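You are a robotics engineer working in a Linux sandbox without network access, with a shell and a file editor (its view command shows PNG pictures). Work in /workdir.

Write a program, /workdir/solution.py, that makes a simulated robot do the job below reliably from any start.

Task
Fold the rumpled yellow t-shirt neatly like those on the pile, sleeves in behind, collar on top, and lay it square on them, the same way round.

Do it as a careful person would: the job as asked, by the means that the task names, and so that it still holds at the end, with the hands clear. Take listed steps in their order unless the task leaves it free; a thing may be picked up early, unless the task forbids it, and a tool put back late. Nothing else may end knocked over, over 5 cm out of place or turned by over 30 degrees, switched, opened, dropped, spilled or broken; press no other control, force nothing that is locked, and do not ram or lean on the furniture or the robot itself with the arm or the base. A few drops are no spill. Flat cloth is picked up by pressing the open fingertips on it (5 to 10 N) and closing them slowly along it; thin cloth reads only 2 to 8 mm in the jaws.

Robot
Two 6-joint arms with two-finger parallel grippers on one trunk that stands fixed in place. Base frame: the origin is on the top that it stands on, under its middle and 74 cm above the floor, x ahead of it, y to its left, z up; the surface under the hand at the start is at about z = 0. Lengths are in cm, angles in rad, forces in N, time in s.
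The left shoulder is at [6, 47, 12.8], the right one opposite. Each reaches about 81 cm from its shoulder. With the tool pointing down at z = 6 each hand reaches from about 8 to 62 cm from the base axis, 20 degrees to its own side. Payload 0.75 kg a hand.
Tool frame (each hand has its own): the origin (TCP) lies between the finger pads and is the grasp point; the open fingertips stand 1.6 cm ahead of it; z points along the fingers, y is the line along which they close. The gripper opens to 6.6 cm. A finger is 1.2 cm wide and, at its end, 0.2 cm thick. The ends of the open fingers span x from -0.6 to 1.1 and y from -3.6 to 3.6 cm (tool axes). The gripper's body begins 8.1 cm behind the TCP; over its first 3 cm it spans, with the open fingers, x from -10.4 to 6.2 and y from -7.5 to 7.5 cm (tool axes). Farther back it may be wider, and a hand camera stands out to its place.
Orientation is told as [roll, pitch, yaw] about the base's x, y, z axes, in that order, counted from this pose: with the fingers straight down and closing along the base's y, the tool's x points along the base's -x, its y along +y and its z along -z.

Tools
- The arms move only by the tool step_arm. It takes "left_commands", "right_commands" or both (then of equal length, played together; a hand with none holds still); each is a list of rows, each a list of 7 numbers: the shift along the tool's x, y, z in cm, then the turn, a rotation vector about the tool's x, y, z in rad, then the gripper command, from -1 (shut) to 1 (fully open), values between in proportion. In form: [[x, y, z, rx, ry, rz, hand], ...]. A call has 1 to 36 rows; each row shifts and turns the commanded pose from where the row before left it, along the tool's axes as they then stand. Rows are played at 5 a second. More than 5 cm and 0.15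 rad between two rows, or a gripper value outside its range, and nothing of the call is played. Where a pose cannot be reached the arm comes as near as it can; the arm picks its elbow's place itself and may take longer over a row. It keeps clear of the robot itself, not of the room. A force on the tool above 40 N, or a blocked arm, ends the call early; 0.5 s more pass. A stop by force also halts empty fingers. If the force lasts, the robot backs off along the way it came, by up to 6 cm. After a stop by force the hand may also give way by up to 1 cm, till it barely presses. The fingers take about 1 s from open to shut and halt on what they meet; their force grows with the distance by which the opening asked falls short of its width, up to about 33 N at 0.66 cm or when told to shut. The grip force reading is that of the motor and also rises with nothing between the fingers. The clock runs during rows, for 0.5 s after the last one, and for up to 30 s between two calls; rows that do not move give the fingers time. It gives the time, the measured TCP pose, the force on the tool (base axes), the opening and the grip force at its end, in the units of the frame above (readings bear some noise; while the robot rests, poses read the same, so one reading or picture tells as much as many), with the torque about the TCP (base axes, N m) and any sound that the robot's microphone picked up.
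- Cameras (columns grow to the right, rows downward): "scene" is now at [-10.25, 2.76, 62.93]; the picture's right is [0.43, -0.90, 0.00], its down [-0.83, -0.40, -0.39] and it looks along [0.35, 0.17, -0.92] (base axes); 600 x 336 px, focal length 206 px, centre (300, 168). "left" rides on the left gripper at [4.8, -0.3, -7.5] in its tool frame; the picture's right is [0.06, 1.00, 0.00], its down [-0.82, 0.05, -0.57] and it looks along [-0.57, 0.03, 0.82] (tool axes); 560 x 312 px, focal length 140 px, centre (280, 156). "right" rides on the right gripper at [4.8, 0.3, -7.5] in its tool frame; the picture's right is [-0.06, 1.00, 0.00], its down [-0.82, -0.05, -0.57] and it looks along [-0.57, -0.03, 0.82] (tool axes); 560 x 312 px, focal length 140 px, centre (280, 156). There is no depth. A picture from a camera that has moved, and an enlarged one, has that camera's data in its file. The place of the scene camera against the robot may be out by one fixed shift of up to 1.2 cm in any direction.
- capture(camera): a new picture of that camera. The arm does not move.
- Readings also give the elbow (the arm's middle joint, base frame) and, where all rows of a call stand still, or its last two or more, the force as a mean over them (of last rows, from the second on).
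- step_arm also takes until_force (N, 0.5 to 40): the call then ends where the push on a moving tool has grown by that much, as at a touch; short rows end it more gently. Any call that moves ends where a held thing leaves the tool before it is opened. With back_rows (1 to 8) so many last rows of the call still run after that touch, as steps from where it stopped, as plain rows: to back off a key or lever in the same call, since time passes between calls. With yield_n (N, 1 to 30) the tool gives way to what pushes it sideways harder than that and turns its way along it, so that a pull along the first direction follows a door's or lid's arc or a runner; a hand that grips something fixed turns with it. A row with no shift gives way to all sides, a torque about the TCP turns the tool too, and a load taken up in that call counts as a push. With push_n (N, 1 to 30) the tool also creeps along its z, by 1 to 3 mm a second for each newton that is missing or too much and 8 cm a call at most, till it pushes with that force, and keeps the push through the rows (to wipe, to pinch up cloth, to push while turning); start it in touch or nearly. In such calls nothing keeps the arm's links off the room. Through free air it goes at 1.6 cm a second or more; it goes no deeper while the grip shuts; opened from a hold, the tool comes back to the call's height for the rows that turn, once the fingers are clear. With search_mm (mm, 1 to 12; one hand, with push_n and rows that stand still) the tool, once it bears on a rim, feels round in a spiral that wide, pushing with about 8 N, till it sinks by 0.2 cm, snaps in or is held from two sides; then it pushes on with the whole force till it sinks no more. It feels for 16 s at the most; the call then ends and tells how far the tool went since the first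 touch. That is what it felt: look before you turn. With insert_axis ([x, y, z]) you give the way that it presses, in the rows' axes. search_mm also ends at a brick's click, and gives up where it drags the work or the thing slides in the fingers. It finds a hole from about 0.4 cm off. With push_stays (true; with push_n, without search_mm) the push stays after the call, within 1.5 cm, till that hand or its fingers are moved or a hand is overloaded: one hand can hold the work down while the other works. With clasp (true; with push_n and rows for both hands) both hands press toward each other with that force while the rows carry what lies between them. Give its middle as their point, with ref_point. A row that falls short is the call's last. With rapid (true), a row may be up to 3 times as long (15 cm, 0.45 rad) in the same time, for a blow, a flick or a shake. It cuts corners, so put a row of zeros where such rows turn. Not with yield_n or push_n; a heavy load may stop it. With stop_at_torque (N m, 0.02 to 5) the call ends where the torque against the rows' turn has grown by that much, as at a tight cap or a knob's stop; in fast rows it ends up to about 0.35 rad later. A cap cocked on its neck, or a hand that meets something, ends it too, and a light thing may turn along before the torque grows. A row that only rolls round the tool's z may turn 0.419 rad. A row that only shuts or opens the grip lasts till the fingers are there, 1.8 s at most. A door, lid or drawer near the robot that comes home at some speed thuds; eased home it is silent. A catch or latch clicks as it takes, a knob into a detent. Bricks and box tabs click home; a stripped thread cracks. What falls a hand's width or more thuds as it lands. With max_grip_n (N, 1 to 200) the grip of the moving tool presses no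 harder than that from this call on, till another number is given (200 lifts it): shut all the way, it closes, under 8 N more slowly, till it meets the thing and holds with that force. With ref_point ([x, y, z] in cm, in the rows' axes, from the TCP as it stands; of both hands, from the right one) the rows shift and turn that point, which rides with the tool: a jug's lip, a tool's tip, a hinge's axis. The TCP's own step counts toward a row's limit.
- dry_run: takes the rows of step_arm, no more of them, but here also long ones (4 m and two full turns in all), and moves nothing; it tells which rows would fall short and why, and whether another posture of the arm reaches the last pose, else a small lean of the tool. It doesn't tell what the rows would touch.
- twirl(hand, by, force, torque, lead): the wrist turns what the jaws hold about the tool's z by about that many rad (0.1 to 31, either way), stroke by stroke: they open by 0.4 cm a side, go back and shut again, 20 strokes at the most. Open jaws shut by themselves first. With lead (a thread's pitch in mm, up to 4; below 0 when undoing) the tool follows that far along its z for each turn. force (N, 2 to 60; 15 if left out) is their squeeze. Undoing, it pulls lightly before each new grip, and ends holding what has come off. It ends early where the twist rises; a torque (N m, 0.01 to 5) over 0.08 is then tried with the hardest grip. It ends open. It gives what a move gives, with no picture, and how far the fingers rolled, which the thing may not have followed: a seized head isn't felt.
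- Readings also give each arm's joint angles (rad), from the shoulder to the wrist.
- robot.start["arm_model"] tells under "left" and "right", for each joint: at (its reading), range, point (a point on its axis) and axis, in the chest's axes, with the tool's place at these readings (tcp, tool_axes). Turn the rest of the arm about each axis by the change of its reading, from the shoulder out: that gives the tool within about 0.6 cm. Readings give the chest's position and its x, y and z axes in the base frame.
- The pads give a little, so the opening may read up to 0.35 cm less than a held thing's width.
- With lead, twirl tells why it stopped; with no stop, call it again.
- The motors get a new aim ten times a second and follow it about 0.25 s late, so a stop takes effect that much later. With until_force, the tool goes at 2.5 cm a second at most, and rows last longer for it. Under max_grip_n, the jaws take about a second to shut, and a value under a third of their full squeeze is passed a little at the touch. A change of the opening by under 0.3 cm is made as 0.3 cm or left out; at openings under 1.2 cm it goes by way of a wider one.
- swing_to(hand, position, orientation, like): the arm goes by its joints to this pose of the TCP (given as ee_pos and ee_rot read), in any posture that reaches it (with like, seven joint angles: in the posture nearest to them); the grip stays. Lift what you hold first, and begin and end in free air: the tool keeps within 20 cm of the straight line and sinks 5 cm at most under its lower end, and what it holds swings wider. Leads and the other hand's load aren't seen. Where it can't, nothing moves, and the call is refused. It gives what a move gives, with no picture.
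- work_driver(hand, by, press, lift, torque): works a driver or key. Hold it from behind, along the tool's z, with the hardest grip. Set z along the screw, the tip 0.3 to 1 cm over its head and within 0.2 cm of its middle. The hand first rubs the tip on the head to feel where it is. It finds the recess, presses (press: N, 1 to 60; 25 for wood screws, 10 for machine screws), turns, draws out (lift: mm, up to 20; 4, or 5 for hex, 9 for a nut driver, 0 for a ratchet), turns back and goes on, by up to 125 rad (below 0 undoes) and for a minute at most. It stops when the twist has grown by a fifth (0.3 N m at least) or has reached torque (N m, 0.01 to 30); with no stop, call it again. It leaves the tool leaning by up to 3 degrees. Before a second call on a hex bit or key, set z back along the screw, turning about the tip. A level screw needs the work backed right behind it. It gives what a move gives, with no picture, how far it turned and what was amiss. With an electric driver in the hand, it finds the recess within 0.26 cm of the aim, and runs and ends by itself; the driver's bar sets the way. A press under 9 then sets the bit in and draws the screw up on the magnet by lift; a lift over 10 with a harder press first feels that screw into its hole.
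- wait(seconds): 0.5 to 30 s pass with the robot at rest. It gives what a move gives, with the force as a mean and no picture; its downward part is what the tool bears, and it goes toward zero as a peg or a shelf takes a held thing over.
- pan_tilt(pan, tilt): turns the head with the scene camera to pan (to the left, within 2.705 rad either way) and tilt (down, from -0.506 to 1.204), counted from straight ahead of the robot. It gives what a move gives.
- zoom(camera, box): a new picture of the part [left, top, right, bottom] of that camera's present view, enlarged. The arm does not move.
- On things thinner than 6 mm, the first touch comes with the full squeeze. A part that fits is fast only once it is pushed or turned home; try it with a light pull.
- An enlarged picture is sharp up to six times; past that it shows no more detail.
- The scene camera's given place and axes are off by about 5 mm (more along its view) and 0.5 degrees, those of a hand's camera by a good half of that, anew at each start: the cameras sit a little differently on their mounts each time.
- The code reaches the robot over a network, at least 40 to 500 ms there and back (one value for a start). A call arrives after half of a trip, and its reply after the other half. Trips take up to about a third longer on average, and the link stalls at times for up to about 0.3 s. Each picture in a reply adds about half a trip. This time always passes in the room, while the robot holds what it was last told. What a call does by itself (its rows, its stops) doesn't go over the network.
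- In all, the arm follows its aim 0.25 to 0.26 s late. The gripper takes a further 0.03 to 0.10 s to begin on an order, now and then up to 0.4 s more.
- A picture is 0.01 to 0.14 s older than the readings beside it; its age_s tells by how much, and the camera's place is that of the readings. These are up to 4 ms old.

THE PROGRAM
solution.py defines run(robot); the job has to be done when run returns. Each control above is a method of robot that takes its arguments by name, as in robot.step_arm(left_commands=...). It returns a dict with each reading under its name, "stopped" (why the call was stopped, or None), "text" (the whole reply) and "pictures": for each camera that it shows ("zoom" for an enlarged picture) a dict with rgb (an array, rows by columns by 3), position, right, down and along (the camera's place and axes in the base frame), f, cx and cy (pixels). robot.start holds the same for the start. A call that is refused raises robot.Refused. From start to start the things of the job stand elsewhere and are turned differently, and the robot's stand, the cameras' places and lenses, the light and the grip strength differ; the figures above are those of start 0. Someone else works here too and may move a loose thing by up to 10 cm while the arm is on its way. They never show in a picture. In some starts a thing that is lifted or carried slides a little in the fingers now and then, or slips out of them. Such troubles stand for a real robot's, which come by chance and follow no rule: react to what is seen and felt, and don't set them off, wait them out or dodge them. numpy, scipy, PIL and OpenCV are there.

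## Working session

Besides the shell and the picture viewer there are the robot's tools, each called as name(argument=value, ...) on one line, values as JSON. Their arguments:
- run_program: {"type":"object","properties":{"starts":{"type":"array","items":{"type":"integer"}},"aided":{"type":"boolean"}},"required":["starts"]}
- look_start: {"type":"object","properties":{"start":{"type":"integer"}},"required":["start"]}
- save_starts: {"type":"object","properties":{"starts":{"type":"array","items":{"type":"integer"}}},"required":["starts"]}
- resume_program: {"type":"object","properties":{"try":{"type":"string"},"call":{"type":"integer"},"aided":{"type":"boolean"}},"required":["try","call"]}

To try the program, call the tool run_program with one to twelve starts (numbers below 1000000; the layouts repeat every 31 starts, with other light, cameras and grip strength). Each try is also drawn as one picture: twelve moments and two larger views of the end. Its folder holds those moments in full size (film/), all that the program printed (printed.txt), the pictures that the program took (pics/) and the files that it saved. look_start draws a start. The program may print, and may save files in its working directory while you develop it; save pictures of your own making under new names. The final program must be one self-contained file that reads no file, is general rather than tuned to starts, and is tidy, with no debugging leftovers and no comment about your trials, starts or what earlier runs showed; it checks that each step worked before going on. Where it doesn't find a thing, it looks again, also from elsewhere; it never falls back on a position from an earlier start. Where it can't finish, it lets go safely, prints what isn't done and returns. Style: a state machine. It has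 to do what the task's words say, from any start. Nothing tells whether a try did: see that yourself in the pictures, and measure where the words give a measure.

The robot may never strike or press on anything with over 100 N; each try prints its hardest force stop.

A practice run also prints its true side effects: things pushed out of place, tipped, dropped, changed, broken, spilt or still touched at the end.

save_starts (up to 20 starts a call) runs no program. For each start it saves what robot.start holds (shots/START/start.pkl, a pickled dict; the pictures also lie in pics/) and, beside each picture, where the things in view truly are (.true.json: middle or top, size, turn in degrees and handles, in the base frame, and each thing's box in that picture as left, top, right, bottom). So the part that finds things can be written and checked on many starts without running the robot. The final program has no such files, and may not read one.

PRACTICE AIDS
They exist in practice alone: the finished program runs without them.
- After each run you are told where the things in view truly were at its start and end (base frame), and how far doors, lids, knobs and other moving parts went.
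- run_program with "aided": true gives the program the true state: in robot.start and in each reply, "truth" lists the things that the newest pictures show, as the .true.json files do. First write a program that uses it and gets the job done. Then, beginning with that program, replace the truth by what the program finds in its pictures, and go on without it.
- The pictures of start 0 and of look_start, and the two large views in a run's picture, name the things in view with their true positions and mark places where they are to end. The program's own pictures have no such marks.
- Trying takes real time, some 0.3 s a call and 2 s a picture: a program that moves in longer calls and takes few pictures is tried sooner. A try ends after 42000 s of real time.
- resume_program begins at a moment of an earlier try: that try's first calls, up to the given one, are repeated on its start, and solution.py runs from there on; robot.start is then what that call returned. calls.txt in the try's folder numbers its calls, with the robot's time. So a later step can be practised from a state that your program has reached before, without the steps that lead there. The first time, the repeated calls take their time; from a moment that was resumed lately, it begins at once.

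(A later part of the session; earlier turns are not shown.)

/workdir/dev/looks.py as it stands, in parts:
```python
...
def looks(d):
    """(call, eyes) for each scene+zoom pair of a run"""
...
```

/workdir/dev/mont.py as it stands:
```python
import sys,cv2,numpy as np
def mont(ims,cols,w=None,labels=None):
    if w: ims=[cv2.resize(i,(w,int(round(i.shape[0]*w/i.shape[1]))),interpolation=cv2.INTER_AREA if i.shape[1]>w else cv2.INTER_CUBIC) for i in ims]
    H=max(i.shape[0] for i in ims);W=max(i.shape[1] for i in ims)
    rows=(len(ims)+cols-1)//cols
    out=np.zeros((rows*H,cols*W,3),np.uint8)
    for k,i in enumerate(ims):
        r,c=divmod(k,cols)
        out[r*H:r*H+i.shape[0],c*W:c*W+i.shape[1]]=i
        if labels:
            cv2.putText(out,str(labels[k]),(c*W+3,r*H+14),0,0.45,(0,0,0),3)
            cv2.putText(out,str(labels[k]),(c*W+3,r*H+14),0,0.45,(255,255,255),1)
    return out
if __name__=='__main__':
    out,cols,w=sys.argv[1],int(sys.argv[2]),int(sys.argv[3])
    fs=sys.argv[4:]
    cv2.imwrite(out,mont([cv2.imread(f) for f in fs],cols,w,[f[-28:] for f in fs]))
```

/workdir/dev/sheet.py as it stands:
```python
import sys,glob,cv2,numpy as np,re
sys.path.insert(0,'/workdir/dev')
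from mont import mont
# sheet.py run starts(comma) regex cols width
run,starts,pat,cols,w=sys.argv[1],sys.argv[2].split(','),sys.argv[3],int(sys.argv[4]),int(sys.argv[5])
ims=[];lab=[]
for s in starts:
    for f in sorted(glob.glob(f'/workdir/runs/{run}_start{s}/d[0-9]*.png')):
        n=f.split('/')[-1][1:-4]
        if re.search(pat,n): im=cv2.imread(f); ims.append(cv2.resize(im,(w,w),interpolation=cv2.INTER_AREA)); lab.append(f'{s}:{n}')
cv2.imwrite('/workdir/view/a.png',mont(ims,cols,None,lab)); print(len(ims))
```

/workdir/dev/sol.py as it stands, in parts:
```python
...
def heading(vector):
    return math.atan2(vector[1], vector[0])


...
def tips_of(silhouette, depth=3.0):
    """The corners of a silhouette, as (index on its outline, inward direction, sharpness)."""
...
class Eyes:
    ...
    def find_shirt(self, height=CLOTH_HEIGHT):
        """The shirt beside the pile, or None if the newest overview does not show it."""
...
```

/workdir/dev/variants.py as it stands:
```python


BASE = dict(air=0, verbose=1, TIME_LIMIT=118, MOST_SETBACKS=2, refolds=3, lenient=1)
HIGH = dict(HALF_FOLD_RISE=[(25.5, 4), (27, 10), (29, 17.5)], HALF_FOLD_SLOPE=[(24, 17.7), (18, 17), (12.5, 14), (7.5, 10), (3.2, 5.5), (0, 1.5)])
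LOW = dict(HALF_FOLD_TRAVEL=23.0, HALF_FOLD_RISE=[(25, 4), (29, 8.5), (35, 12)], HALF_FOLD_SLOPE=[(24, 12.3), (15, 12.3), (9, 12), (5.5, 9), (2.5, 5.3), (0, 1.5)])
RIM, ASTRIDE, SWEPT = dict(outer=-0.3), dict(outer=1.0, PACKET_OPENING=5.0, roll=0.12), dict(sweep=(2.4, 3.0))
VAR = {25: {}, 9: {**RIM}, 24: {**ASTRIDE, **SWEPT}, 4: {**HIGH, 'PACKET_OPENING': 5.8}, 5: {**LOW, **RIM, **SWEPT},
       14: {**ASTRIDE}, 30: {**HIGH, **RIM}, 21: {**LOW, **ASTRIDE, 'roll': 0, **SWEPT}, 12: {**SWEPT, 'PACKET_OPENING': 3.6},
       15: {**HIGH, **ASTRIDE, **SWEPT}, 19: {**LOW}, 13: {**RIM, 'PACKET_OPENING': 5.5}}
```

```bash
cd /workdir && cat src/d_pattern.py | grep -v '^$'; sed -n 95,248p src/e_room.py | grep -v '^$'
```

```text
# ---------------------------------------------------------------- the shirt's pattern
# The flat shirt (cm): u from its middle line, v from the middle of its neck.
LENGTH, HALF_WIDTH, PRINT_DEPTH, CREASE = 43.2, 15.3, 14.4, 9.45
HALF_OUTLINE = np.array([(0, -0.2), (5.6, 0.8), (7, -0.2), (13.2, -2.9), (24.5, -10.2), (18.8, -18.7),
                         (HALF_WIDTH, -17.2), (HALF_WIDTH, -LENGTH)])
OUTLINE = np.vstack([HALF_OUTLINE, HALF_OUTLINE[:0:-1] * (-1, 1)])
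HALF_TOP = np.array([(0, -0.3), (1, -0.23), (2, -0.11), (3, 0.1), (4, 0.39), (4.5, 0.64), (5, 0.98), (5.5, 0.93),
                     (6, 0.54), (6.5, 0.06), (7, -0.19), (8, -0.66), (9, -1.12), (10, -1.53), (14, -3.5)])
def tips_of(silhouette, depth=3.0):
    """The corners of a silhouette, as (index on its outline, inward direction, sharpness)."""
    outline = silhouette.outline
    step = round(depth / 0.25)
    before, after = np.roll(outline, step, 0) - outline, np.roll(outline, -step, 0) - outline
    inwards = unit(unit(before) + unit(after))
    sharpness = np.where(silhouette.distance(outline + 0.5 * (before + after)) < 0,
                         math.pi - np.arccos(np.clip((unit(before) * unit(after)).sum(1), -1, 1)), 0)
    return [(k, inwards[k], float(sharpness[k])) for k in range(len(outline))
            if sharpness[k] > 0.5 and sharpness[k] >= np.roll(sharpness, step - k)[:2 * step + 1].max()]
def likely_hems(silhouette):
    """Straight edges between two corners that may be the hem: (doubt, frame, width), the best first."""
    outline, found = silhouette.outline, []
    corners = [index for index, _, sharpness in tips_of(silhouette) if sharpness > 0.6]
    for first, second in itertools.permutations(corners, 2):
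        ring = np.roll(outline, -first, 0)
        last = (second - first) % len(outline)
        width = np.linalg.norm(ring[last] - ring[0])
        if not 23 < width < 36 or 0.25 * last > 1.3 * width:
            continue
        frame = Frame((ring[0] + ring[last]) / 2, heading(ring[last] - ring[0]) + QUARTER)
        if frame.local(silhouette.centre)[1] < 0:
            frame = Frame(frame.origin, frame.angle + math.pi)
        ring = frame.local(ring)
        doubt = ((width - 30.8) / 2.5) ** 2 + (np.abs(ring[:last, 1]).mean() / 0.9) ** 2
        doubt += excess((34 - ring[:, 1].max()) / 4) + excess((ring[:, 1].max() - 47) / 2)
        for corner, way in ((0, -1), (last, 1)):
            flank = (ring[(corner + way * np.arange(12, 76)) % len(ring)] - ring[corner]) * (-np.sign(ring[corner, 0]), 1)
            slant = np.median(np.arctan2(flank[:, 0], flank[:, 1]))
            doubt += (slant / (0.21 if slant < 0 else 0.49)) ** 2 + np.abs(flank @ direction(-slant)).mean() ** 2
        found.append((float(doubt), frame, float(width)))
    return sorted(found, key=lambda entry: entry[0])
def likely_collars(silhouette, reach=10.0):
    """The stretches of the outline that look most like the collar: (error, frame at the neck), the best first."""
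    half = HALF_TOP[HALF_TOP[:, 0] <= reach]
    top = np.vstack([half[:0:-1] * (-1, 1), half])
    before, after = np.roll(silhouette.outline, 21, 0), np.roll(silhouette.outline, -21, 0)
    ups = unit(after - before)[:, ::-1] * (-1, 1)
    ups *= np.sign(np.median(silhouette.distance(silhouette.outline + ups)))
    necks = (before + after) / 2 - 0.95 * ups
    laid = necks[:, None] + top[:, :1] * (ups[:, ::-1] * (1, -1))[:, None] + top[:, 1:] * ups[:, None]
    errors = (silhouette.distance(laid) ** 2).mean(1)
    shoulders = np.maximum(top[:, :1] * (1, -1) - 6, 0) / 4
    def residuals(values):
        bent = top * (1 + values[3] / 10, 1) + np.outer(shoulders @ values[4:], (0, 1))
        return np.concatenate([silhouette.distance(Frame(values[:2], values[2] / 8).world(bent)), 0.75 * values[3:]])
    dips = [k for k in np.argsort(errors) if errors[k] <= np.roll(errors, 10 - k)[:21].min()]
    fits = [least_squares(residuals, [*necks[k], 8 * heading(ups[k]), 0, 0, 0], max_nfev=15) for k in dips[:5]]
    return [(math.sqrt(2 * fit.cost / len(top)), Frame(fit.x[:2], fit.x[2] / 8))
            for fit in sorted(fits, key=lambda fit: fit.cost)]
def farthest(points, axis, way, marks):
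    """The indices of the points of an outline that lie farthest one way along an axis, at marks of the other axis."""
    aside = np.abs(points[:, 1 - axis] - np.reshape(marks, (-1, 1)))
    return (way * points[:, axis] - 200 * np.maximum(aside - 0.4, 0)).argmax(1)
class Edge:
    """The straight line nearest to one side of an outline between two marks, as far as that side is in plain view."""
    def __init__(self, points, plain, axis, way, low, high, usual):
        marks = np.linspace(low, high, 29)
        found = farthest(points, axis, way, marks)
        marks, values = marks[plain[found]], points[found[plain[found]], axis]
        self.seen = len(marks) > 3
        if not self.seen:
            marks, values = np.zeros(1), np.array([usual])
        first, second = np.nonzero(marks[:, None] - marks > 4)
        self.slope = float(np.median((values[second] - values[first]) / (marks[second] - marks[first]))) if len(first) > 5 else 0.0
        self.offset = float(np.median(values - self.slope * marks))
        self.roughness = float(np.sqrt(np.mean((values - self.at(marks)) ** 2)))
        self.bulge = float(np.max(way * (values - self.at(marks))))
    def at(self, mark):
        return self.offset + self.slope * mark
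class Trunk:
    """The hem and the sides of a shirt that lies face up; the sides named in folded are turned under.
    Its frame has its origin at the neck and runs along the shirt's middle line, as the open sides
    tell it, or else along the creases.
    """
    def __init__(self, outline, plain, neck, folded=()):
        frame, span = neck, {way: way * (7.0 if way in folded else 13.5) for way in (-1, 1)}
        for _ in range(4):
            self.frame, self.outline = frame, frame.local(outline)
            self.hem = Edge(self.outline, plain, 1, -1, span[-1], span[1], -LENGTH)
            self.length = -self.hem.offset
            self.sides = {way: Edge(self.outline, plain, 0, way, 3 - self.length, -4 if way in folded else 19 - self.length,
                                    way * (CREASE if way in folded else HALF_WIDTH)) for way in (-1, 1)}
            level = 8 - self.length
            slopes = [(side.at(level) - way * HALF_WIDTH) / level
                      for way, side in self.sides.items() if side.seen and way not in folded]
            frame = frame.moved(twist=-math.atan(np.mean(slopes or [self.sides[way].slope for way in folded] or 0)))
        self.top = float(self.outline[:, 1].max())
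    def top_at(self, u):
        return self.outline[farthest(self.outline, 1, 1, u)[0], 1]
    def reach(self, way, v):
        """How far out one side lies at this level."""
        return way * self.sides[way].at(v)
    def width(self, v):
        return self.reach(1, v) + self.reach(-1, v)
    starts = [np.array([*Frame(mark.centre, angle).world(-Pile.PRINT), 10 * angle])
              for angle in np.radians(np.arange(0, 360, 6))]
    start = min(starts, key=lambda values: np.minimum(np.abs(residuals(values)), 3).sum())
    best = least_squares(residuals, start, loss="cauchy", f_scale=0.6, diff_step=1e-3)
    return Pile(Frame(best.x[:2], wrapped(best.x[2] / 10))), float(np.abs(best.fun).mean())
class Table:
    """How far a point is from the table's edge and from the things that stand on it."""
    def __init__(self, view):
        floor = at_height(TABLE_GRID.points(), 0.0)
        cloth = widened(view.sample(255 * yellow(view.rgb).astype(np.uint8), floor) > 0, 9)
        tone = np.log(cv2.medianBlur(view.sample(view.rgb, floor), 5) + 6.0)
        change = tone - np.median(tone[widened(cloth, 21) & ~cloth], axis=0)
        light = change.mean(-1)
        hue = np.linalg.norm(change - light[..., None], axis=-1)
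        bare = patches(opened((np.abs(light + 0.2) < 0.8) & (hue < 0.12 - 0.1 * np.minimum(light, 0)), 5))[0]
        top = TABLE_GRID.filled(cv2.convexHull(TABLE_GRID.points()[bare].astype(np.float32))[:, 0])
        things = opened(top & ~bare & ~cloth, 9)
        things |= np.linalg.norm(floor, axis=-1) < POST_FOOT_RADIUS
        for shoulder in SHOULDER.values():
            things |= np.linalg.norm(floor[..., :2] - shoulder[:2], axis=-1) < ARM_FOOT_RADIUS
        self.top, self.things = Region(TABLE_GRID, top), Region(TABLE_GRID, things)
class Sight:
    """The shirt as one close-up shows it: its silhouette, where that is its own edge, its print and its ridges."""
    WHOLE_PRINT, STEEP_SHADE = 38.0, 0.15
    def __init__(self, view, silhouette, plain, height):
        self.view, self.silhouette, self.plain = view, silhouette, plain
        per_cm = silhouette.grid.per_cm
        points = silhouette.grid.points()
        colours = view.sample(view.rgb, at_height(points, height))
        lit = colours.max(-1) > 0.4 * np.median(colours[silhouette.mask][:, 0])
        marks = opened((silhouette.field < -0.7) & ~yellow(colours) & lit, 7)
        groups = patches(widened(marks, 15))
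        self.print = points[marks & groups[0]] if groups else np.zeros((0, 2))
        self.print_middle = None
        if len(self.print) > self.WHOLE_PRINT * per_cm ** 2:
            self.print_middle = np.array(cv2.minEnclosingCircle(self.print.astype(np.float32))[0])
        bare = ~widened(~yellow(colours), 9) & (silhouette.field < -1.0)
        light = np.log(colours[..., :2].sum(-1) + 10.0)
        shade = cv2.GaussianBlur(light * bare, (0, 0), 2.6) / (cv2.GaussianBlur(1.0 * bare, (0, 0), 2.6) + 1e-6)
        self.ridges = points[bare & (np.hypot(*np.gradient(shade)) * per_cm > self.STEEP_SHADE)]
    def area_of(self, points, frame, middle, half_size):
        """The area that those of some points of the silhouette's grid cover which lie in a rectangle of a frame."""
        inside = box_distance(frame.local(points) - middle, half_size) < 0
        return float(inside.sum()) / self.silhouette.grid.per_cm ** 2
    def wrinkles(self, trunk):
        """The area of the ridges on a trunk, short of its seams and rounded edges."""
        left, right = (min(trunk.reach(way, -trunk.length / 2) - 2, 12) for way in (-1, 1))
        return self.area_of(self.ridges, trunk.frame, ((right - left) / 2, -2 - trunk.length / 2),
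                            ((right + left) / 2, trunk.length / 2 - 5))
    def collars(self, reach=10.0):
        """The likely collars whose outline is in plain view."""
        hidden = self.silhouette.outline[~self.plain]
        return [(error, frame) for error, frame in likely_collars(self.silhouette, reach)
                if (np.linalg.norm(hidden - frame.origin, axis=1) < 6).sum() < 12]
    def collar_above_print(self, reach):
        """The frame of the collar that fits with the place of the print, or None."""
        if self.print_middle is None:
            return None
        for error, collar in likely_collars(self.silhouette, reach):
            if error < 0.36 and np.linalg.norm((collar.local(self.print_middle) + (0, PRINT_DEPTH)) / (4, 2.5)) < 1:
                return collar
        return None
    def neck(self, angle):
        """The frame at the neck of a folded shirt that points about this way, or None."""
        if self.print_middle is None:
            return None
        frame = Frame(self.print_middle, angle)
        outline = frame.local(self.silhouette.outline)
        frame = frame.moved((0, outline[farthest(outline, 1, 1, 0)[0], 1] + 0.3))
        collar = self.collar_above_print(8)
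        if collar is not None and np.linalg.norm(collar.origin - frame.origin) < 3.5:
            return Frame(collar.origin, angle)
        return frame
    def trunk(self, neck, folded=()):
        return Trunk(self.silhouette.outline, self.plain, neck, folded)
class Eyes:
    """The scene camera and what it has shown of the pile and the table."""
    PAN, TILT = 0.0, 1.2
    PILE_MARGIN = 1.2
    def __init__(self, robot):
        self.robot = robot
        self.correction, self.calibrated = np.zeros(6), False
        self.overview = self.pile = self.table = None
    def turn_head(self, pan=PAN, tilt=TILT):
        self.robot.pan_tilt(pan=pan, tilt=tilt)
    def capture(self):
        self.overview = View(self.robot.capture(camera="scene")["pictures"]["scene"], self.correction)
        return self.overview
    def enlarge(self, points, margin):
        """The raw picture of the part of the view that holds these points."""
        around = np.reshape(points, (-1, 1, 3)) + margin * np.array([(1, 1, 0), (1, -1, 0), (-1, 1, 0), (-1, -1, 0)])
        pixels = self.overview.pixel(around.reshape(-1, 3))
        size = np.array(self.overview.rgb.shape[1::-1])
        low = np.clip(pixels.min(0), 0, size - 20)
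        high = np.clip(pixels.max(0), low + 20, size)
        return self.robot.zoom(camera="scene", box=[*low.tolist(), *high.tolist()])["pictures"]["zoom"]
    def close_up(self, points, margin):
        return View(self.enlarge(points, margin), self.correction)
    def find_pile(self, tolerance=0.8):
        """Looks for the pile in the newest overview, near where it was; keeps the last sighting if it is covered."""
        found = [fit_pile(self.overview, *pair) for pair in top_of_pile(self.overview)]
        found = [(pile, error) for pile, error in found if self.pile is None or pile.shift_from(self.pile) < 18]
        pile, error = min(found, key=lambda entry: entry[1], default=(None, math.inf))
        if error < tolerance:
            self.pile = pile
        return error
    def behind_pile(self, margin):
        """The part of the table that the pile hides."""
        corners = self.overview.on_plane(self.overview.pixel(self.pile.corners(margin)), CLOTH_HEIGHT * UP, UP)
        return Region(TABLE_GRID, TABLE_GRID.filled(cv2.convexHull(corners[:, :2].astype(np.float32))[:, 0]))
    def _cloth(self, view, grid, height):
        mask = yellow(view.rgb) & ~view.covered_by(self.pile.corners(self.PILE_MARGIN))
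        mask = view.sample(255 * mask.astype(np.uint8), at_height(grid.points(), height)) > 127
        return patches(opened(mask, 3), 30 * grid.per_cm ** 2)
    def find_shirt(self, height=CLOTH_HEIGHT):
        """The shirt beside the pile, or None if the newest overview does not show it."""
        rough = self._cloth(self.overview, TABLE_GRID, height)
        if not rough:
            return None
        points = TABLE_GRID.points()[rough[0]]
        view = self.close_up(at_height(points[::7], 0.0), 4)
        grid = Grid(points.min(0) - 8, points.max(0) + 8, 6)
        fine = self._cloth(view, grid, height)
        if not fine:
            return None
        silhouette = Region(grid, fine[0])
        room = np.minimum(self.behind_pile(self.PILE_MARGIN).distance(silhouette.outline),
                          -self.table.top.distance(silhouette.outline))
        return Sight(view, silhouette, room > 0.6, height)
```

```bash
cd /workdir && python - <<'E'
import json,glob
d=json.load(open(sorted(glob.glob('shots/25/pics/*scene*.true.json'))[0])); print(str(d)[:700])
E
```

```text
{'time_s': 0.0, 'things': [{'name': 'yellow t-shirt', 'centre': [7.6, 15.0, 2.6], 'corners': [[18.4, 6.9, 0.7], [9.8, 26.2, 0.8], [-3.9, 17.4, 0.5], [2.2, 6.5, 3.1]], 'top_z': 7.3, 'own_corners': [[9.4, 14.5, 0.1], [5.4, 19.9, 0.1], [2.9, 23.2, 0.5], [14.9, 8.4, 0.1]], 'lies_open': 0.24, 'neck': [6.3, 26.4, 0.1], 'box': [296, 145, 391, 220]}, {'name': 'folded yellow t-shirt', 'centre': [24.6, -21.5, 5.2], 'size': [18.9, 22.9, 2.1], 'yaw': -68.0, 'tilt': 0, 'foot_top_z': [4.2, 6.2], 'box': [454, 208, 558, 332]}, {'name': 'folded yellow t-shirt', 'centre': [25.0, -21.2, 3.1], 'size': [18.9, 22.9, 2.1], 'yaw': -67.0, 'tilt': 0, 'foot_top_z': [1.8, 4.3], 'box': [447, 208, 511, 323]}, {'name': 'f
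```

```bash
cd /workdir && python - <<'E'
import json,glob
for s in range(31):
    th=json.load(open(sorted(glob.glob(f'shots/{s}/pics/*scene*.true.json'))[0]))['things']
    p=[t for t in th if 'folded' in t['name']]
    p=max(p,key=lambda t:t['centre'][2]) if p else None
    h=[t for t in th if t['name'].startswith('yellow')]
    l=[t for t in th if t['name']=='lunch box']
    print(s,p and (p['centre'][:2],p['yaw']+90),h and h[0]['centre'][:2],l and l[0]['centre'][:2])
E
python - <<'E'
import cv2
ims=[cv2.imread(f'/workdir/runs/015_start{s}/film.png') for s in (5,)]
print(ims[0].shape)
E
ls runs/015_start5/film
```

```text
0 ([23.4, -9.1], -1.0) [21.8, 18.7] []
1 ([11.2, 22.4], 196.0) [17.4, -13.9] []
2 ([22.8, -16.9], 4.0) [17.7, 20.9] [53.0, 62.0]
3 ([13.4, 23.1], 180.0) [20.1, -18.6] []
4 ([23.5, -18.7], -22.0) [19.5, 13.5] [53.0, 57.0]
5 ([22.7, -22.1], 32.0) [13.0, 19.6] [53.0, 67.0]
6 ([23.8, -20.0], -27.0) [22.7, 17.5] [53.0, 62.0]
7 ([10.9, -20.9], -32.0) [12.4, 14.7] [48.0, 67.0]
8 ([23.0, -24.3], -24.0) [10.9, 16.4] [48.0, 57.0]
9 ([26.7, -23.2], 17.0) [12.2, 20.8] [53.0, 62.0]
10 ([20.1, 16.8], 206.0) [17.9, -22.4] []
11 ([19.9, -13.5], 17.0) [22.9, 12.5] []
12 ([30.0, -26.0], -12.0) [17.2, 20.6] [53.0, 62.0]
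13 ([28.6, -32.8], 33.0) [24.5, 3.7] []
14 ([29.6, -24.9], 8.0) [18.6, 8.4] []
15 ([14.0, -22.6], 2.0) [18.9, 8.7] [53.0, 52.0]
16 ([29.3, -32.1], -19.0) [16.3, 6.2] []
17 ([28.7, -29.3], -30.0) [21.6, 4.9] [53.0, 52.0]
18 None [13.4, -14.2] []
19 ([5.6, -21.7], -6.0) [3.5, 21.2] [43.0, 62.0]
20 ([26.3, -25.1], -25.0) [18.8, 11.4] [53.0, 52.0]
21 ([10.8, -20.8], 16.0) [2.4, 16.9] [43.0, 67.0]
22 ([18.1, -24.2], -18.0) [15.9, 11.1] [48.0, 57.0]
23 ([23.3, 7.8], 179.0) [20.3, -19.2] []
24 ([13.9, -23.2], -2.0) [18.5, 20.9] []
25 ([24.6, -21.5], 22.0) [7.6, 15.0] [48.0, 57.0]
26 ([10.7, -20.7], 30.0) [10.3, 15.9] [48.0, 57.0]
27 ([17.5, -22.7], -7.0) [16.4, 12.3] [53.0, 52.0]
28 ([21.9, -14.8], 25.0) [12.3, 13.6] [48.0, 62.0]
29 ([6.2, -21.8], 1.0) [10.1, 14.0] [48.0, 57.0]
30 ([20.6, -18.9], -30.0) [12.1, 11.6] [48.0, 62.0]
(1000, 1280, 3)
00_0s.png
01_19s.png
02_34s.png
03_59s.png
04_81s.png
05_99s.png
06_118s.png
07_146s.png
08_172s.png
09_201s.png
10_236s.png
11_268s.png
```

View /workdir/runs/015_start5/film.png

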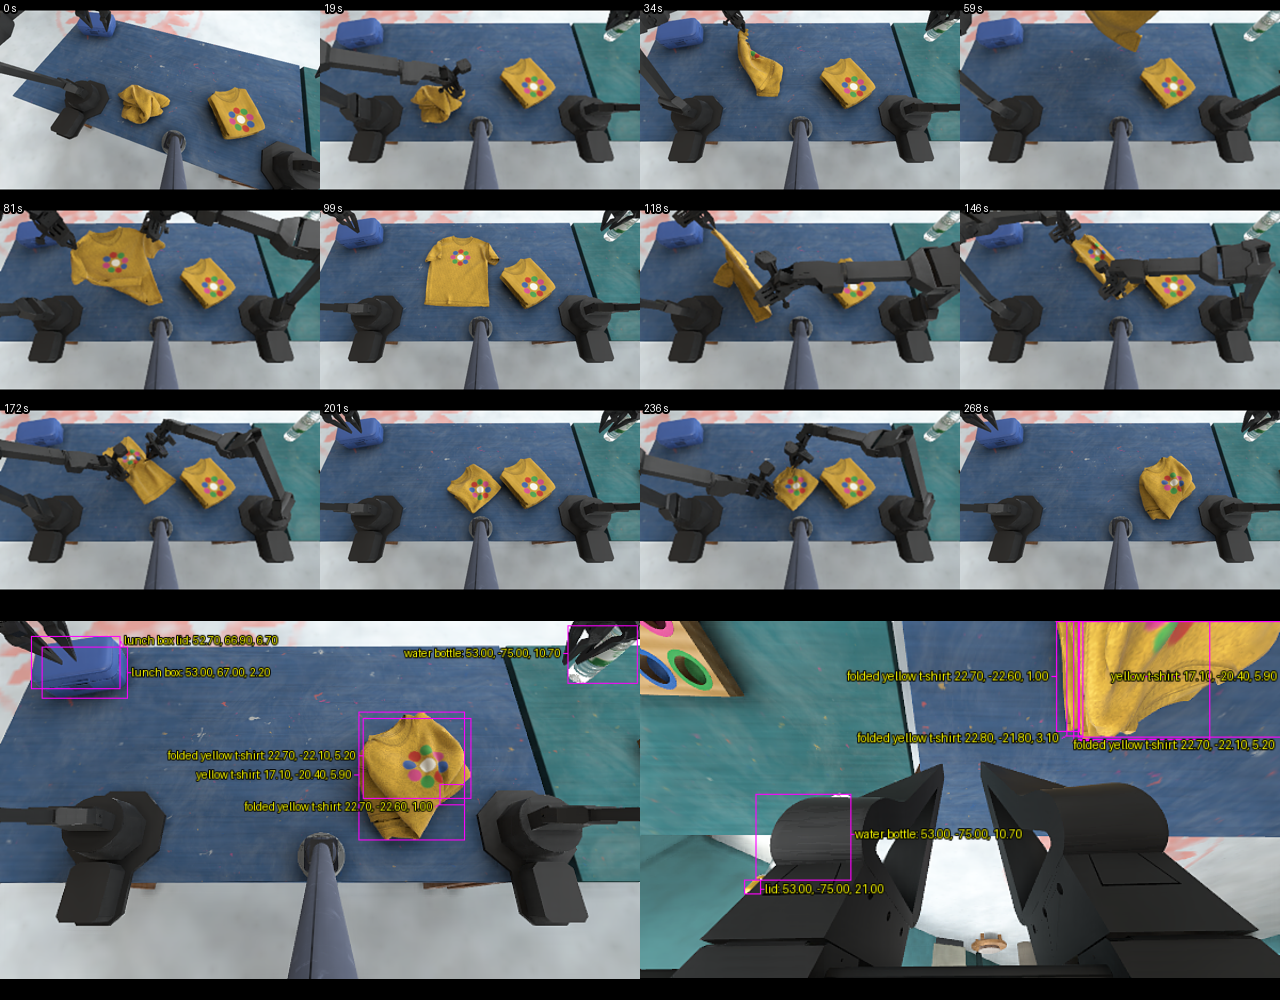

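```bash
cd /workdir && python dev/sheet.py 015 24,4,14,12,15,13 'look_(?!shake)|0[2-9]_look_shake' 6 330
```

```text
20
```

View /workdir/view/a.png

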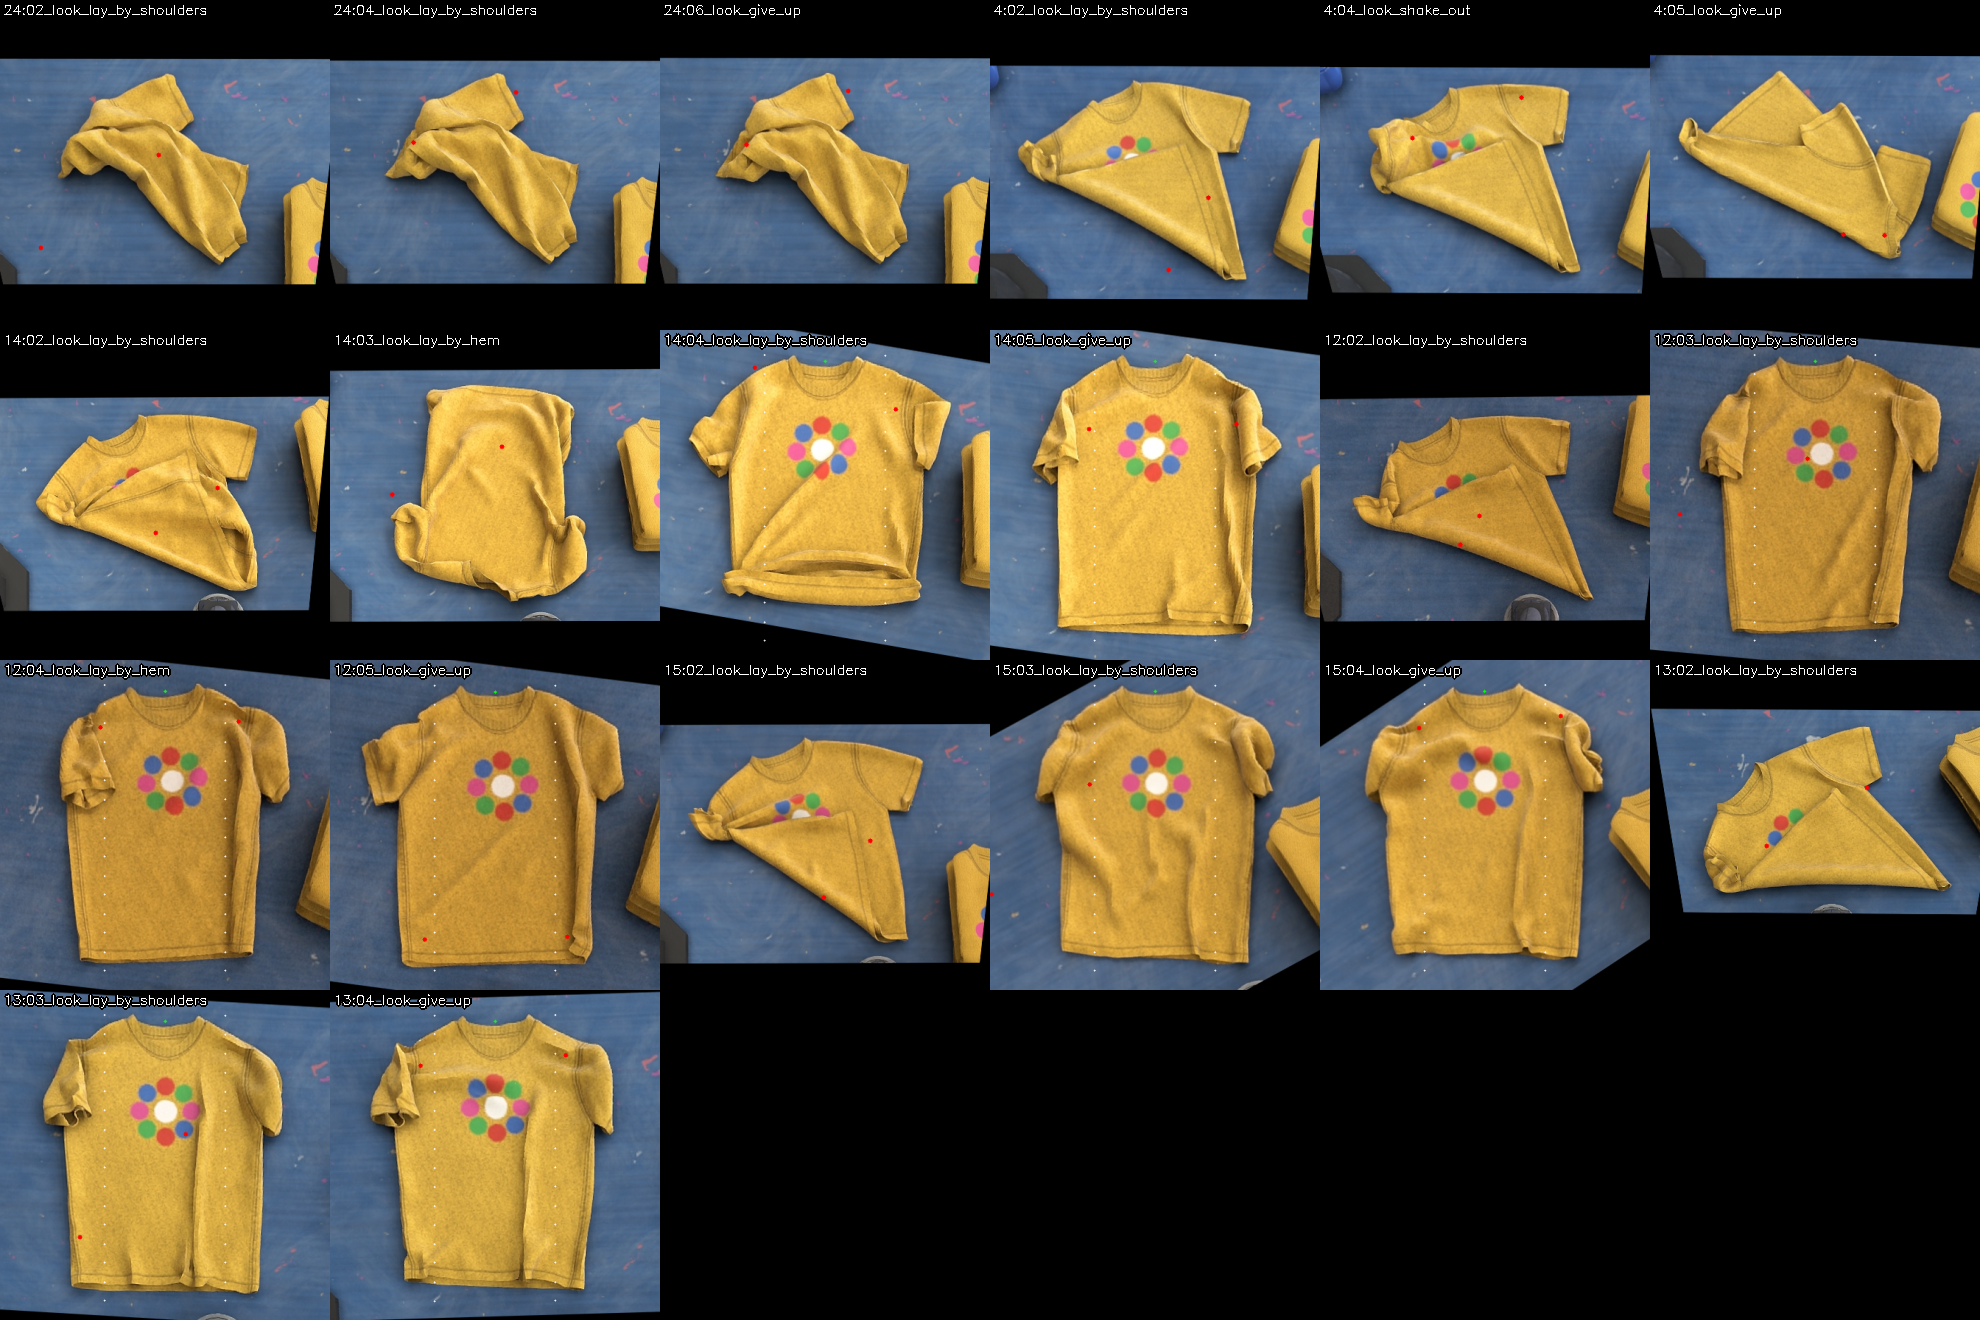

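```bash
cd /workdir && python - <<'E'
import glob,cv2,sys
sys.path.insert(0,'dev')
from mont import mont
ims=[];lab=[]
for s in (25,24,19,13,14,21):
    im=cv2.imread(glob.glob(f'runs/015_start{s}/d01_*.png')[0])[100:348,100:348]; ims.append(cv2.resize(im,(496,496),interpolation=cv2.INTER_CUBIC)); lab.append(str(s))
cv2.imwrite('view/a.png',mont(ims,3,None,lab))
E
cat dev/looks.py; cat dev/build.py
```

```text
import sys,glob,json,re,os; sys.path.insert(0,'/workdir/dev')
from sol import *
from mont import mont
def pic(f): d=json.load(open(f[:-4]+'.json')); d['rgb']=cv2.imread(f)[...,::-1].copy(); return d
class Replay:
    def capture(S,camera): return {'pictures':{'scene':S.scene}}
    def zoom(S,camera,box): return {'pictures':{'zoom':S.z}}
def looks(d):
    """(call, eyes) for each scene+zoom pair of a run"""
    m=re.search(r'cal (\[.*?\])',open(d+'/log.txt').read()); R=Replay(); e=Eyes(R)
    if m: e.correction=np.array(eval(m[1]))
    for f in sorted(glob.glob(d+'/pics/*_scene.png')):
        n=int(os.path.basename(f)[:3]); z=f'{d}/pics/{n+1:03d}_zoom.png'
        if not os.path.exists(z): continue
        R.scene,R.z=pic(f),pic(z); e.capture()
        if e.pile is None: e.find_pile(); e.table=Table(e.overview)
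        yield n+1,e
import glob,sys
s=''.join(open(f).read() for f in sorted(glob.glob('/workdir/src/*.py')))
open('/workdir/dev/sol.py','w').write(s)
d=s+''.join(open('/workdir/dev/'+f).read() for f in('layer.py','puppet.py','variants.py'))
open('/workdir/dev/devsol.py','w').write(d)
if 'dev' in sys.argv: open('/workdir/solution.py','w').write(d)
if 'final' in sys.argv: open('/workdir/solution.py','w').write(s)
```

View /workdir/view/a.png

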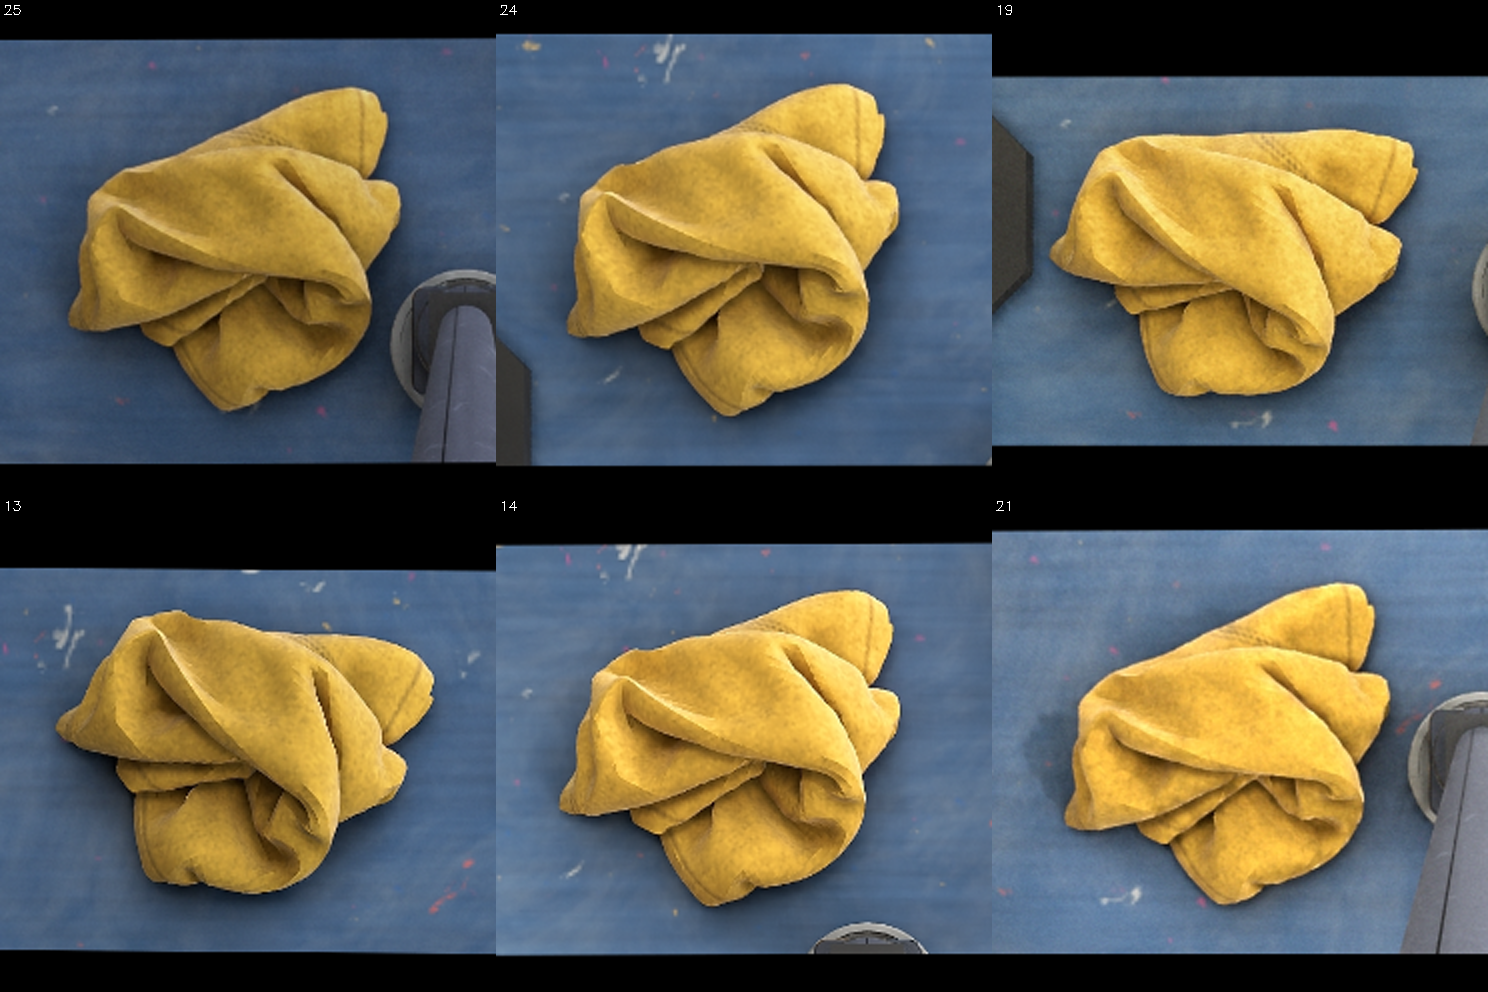

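```bash
cd /workdir && cp -r src old/src015 && cp dev/layer.py old/src015/ && cat dev/ed.py
python - <<'E'
import sys; sys.path.insert(0,'dev')
from looks import *
import glob
for d in sorted(glob.glob('runs/01[35]_start*')):
    for n,e in looks(d):
        if n<10: continue
        S=e.find_shirt().silhouette; O=S.outline; out=[]
        for k,inw,sh in tips_of(S):
            r=np.linalg.norm(O-S.centre,axis=1); rr=np.roll(r,16-k)[:33].mean()
            out.append((round(r[k]-.1*sh,1),round(rr,1),round(math.degrees(heading(O[k]-S.centre)))))
        print(d[5:],n,[tuple(map(float,o)) for o in sorted(out,reverse=True)[:3]]); break
E
```

```text
def sub(path,a,b,cnt=1):
    s=open('/workdir/'+path).read(); assert a in s,(path,a); open('/workdir/'+path,'w').write(s.replace(a,b,cnt))
def between(path,a,b,new):
    s=open('/workdir/'+path).read(); i=s.index(a); j=s.index(b,i) if b else len(s); open('/workdir/'+path,'w').write(s[:i]+new+s[j:])
013_start1 13 [(14.1, 13.3, 154.0), (13.1, 12.3, -58.0), (11.4, 11.2, -90.0)]
013_start14 13 [(13.7, 13.2, -47.0), (13.6, 12.5, 110.0), (11.7, 11.1, 169.0)]
013_start16 13 [(13.9, 13.3, -58.0), (13.7, 12.6, 98.0), (11.7, 11.1, 156.0)]
013_start18 13 [(14.2, 13.3, 157.0), (13.2, 12.4, -53.0), (11.4, 11.2, -88.0)]
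013_start24 13 [(13.9, 13.3, -42.0), (13.5, 12.5, 116.0), (11.9, 11.5, 72.0)]
013_start25 13 [(13.9, 13.2, -41.0), (13.4, 12.4, 114.0), (11.6, 11.2, 72.0)]
013_start28 13 [(14.0, 13.3, -62.0), (13.3, 12.3, 93.0), (11.7, 11.4, 50.0)]
013_start3 13 [(14.4, 13.5, 146.0), (13.2, 12.5, -69.0), (11.7, 11.5, -96.0)]
013_start30 13 [(14.0, 13.3, -68.0), (13.2, 12.3, 87.0), (11.8, 11.4, 47.0)]
013_start4 13 [(13.8, 13.1, -46.0), (13.4, 12.3, 111.0), (11.7, 11.0, 169.0)]
013_start5 13 [(13.9, 13.2, -66.0), (13.2, 12.2, 89.0), (11.9, 11.4, 48.0)]
013_start9 13 [(14.0, 13.3, -51.0), (13.2, 12.3, 104.0), (11.9, 11.5, 63.0)]
015_start12 13 [(14.0, 13.3, -70.0), (13.1, 12.2, 86.0), (12.3, 11.9, 48.0)]
015_start13 13 [(13.8, 13.2, -71.0), (13.4, 12.4, 86.0), (11.7, 11.3, 42.0)]
015_start14 13 [(13.8, 13.2, -47.0), (13.6, 12.5, 110.0), (11.7, 11.1, 169.0)]
015_start15 13 [(14.0, 13.3, -39.0), (13.7, 12.7, 117.0), (11.7, 11.1, 177.0)]
015_start19 13 [(14.0, 13.2, -60.0), (13.2, 12.2, 94.0), (11.9, 11.6, 56.0)]
015_start21 13 [(13.8, 13.1, -40.0), (13.3, 12.3, 115.0), (11.4, 11.1, 73.0)]
015_start24 13 [(13.5, 13.0, -47.0), (13.5, 12.5, 116.0), (11.9, 11.5, 73.0)]
015_start25 13 [(13.9, 13.2, -39.0), (13.3, 12.3, 115.0), (11.5, 10.9, 175.0)]
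015_start30 13 [(14.0, 13.2, -68.0), (13.2, 12.2, 88.0), (11.6, 11.3, 44.0)]
015_start4 13 [(13.8, 13.2, -45.0), (13.5, 12.4, 111.0), (11.7, 11.2, 68.0)]
015_start5 13 [(13.9, 13.2, -66.0), (12.9, 12.1, 89.0), (11.7, 11.3, 46.0)]
015_start9 13 [(13.9, 13.3, -52.0), (13.2, 12.2, 104.0), (11.9, 11.5, 62.0)]
```

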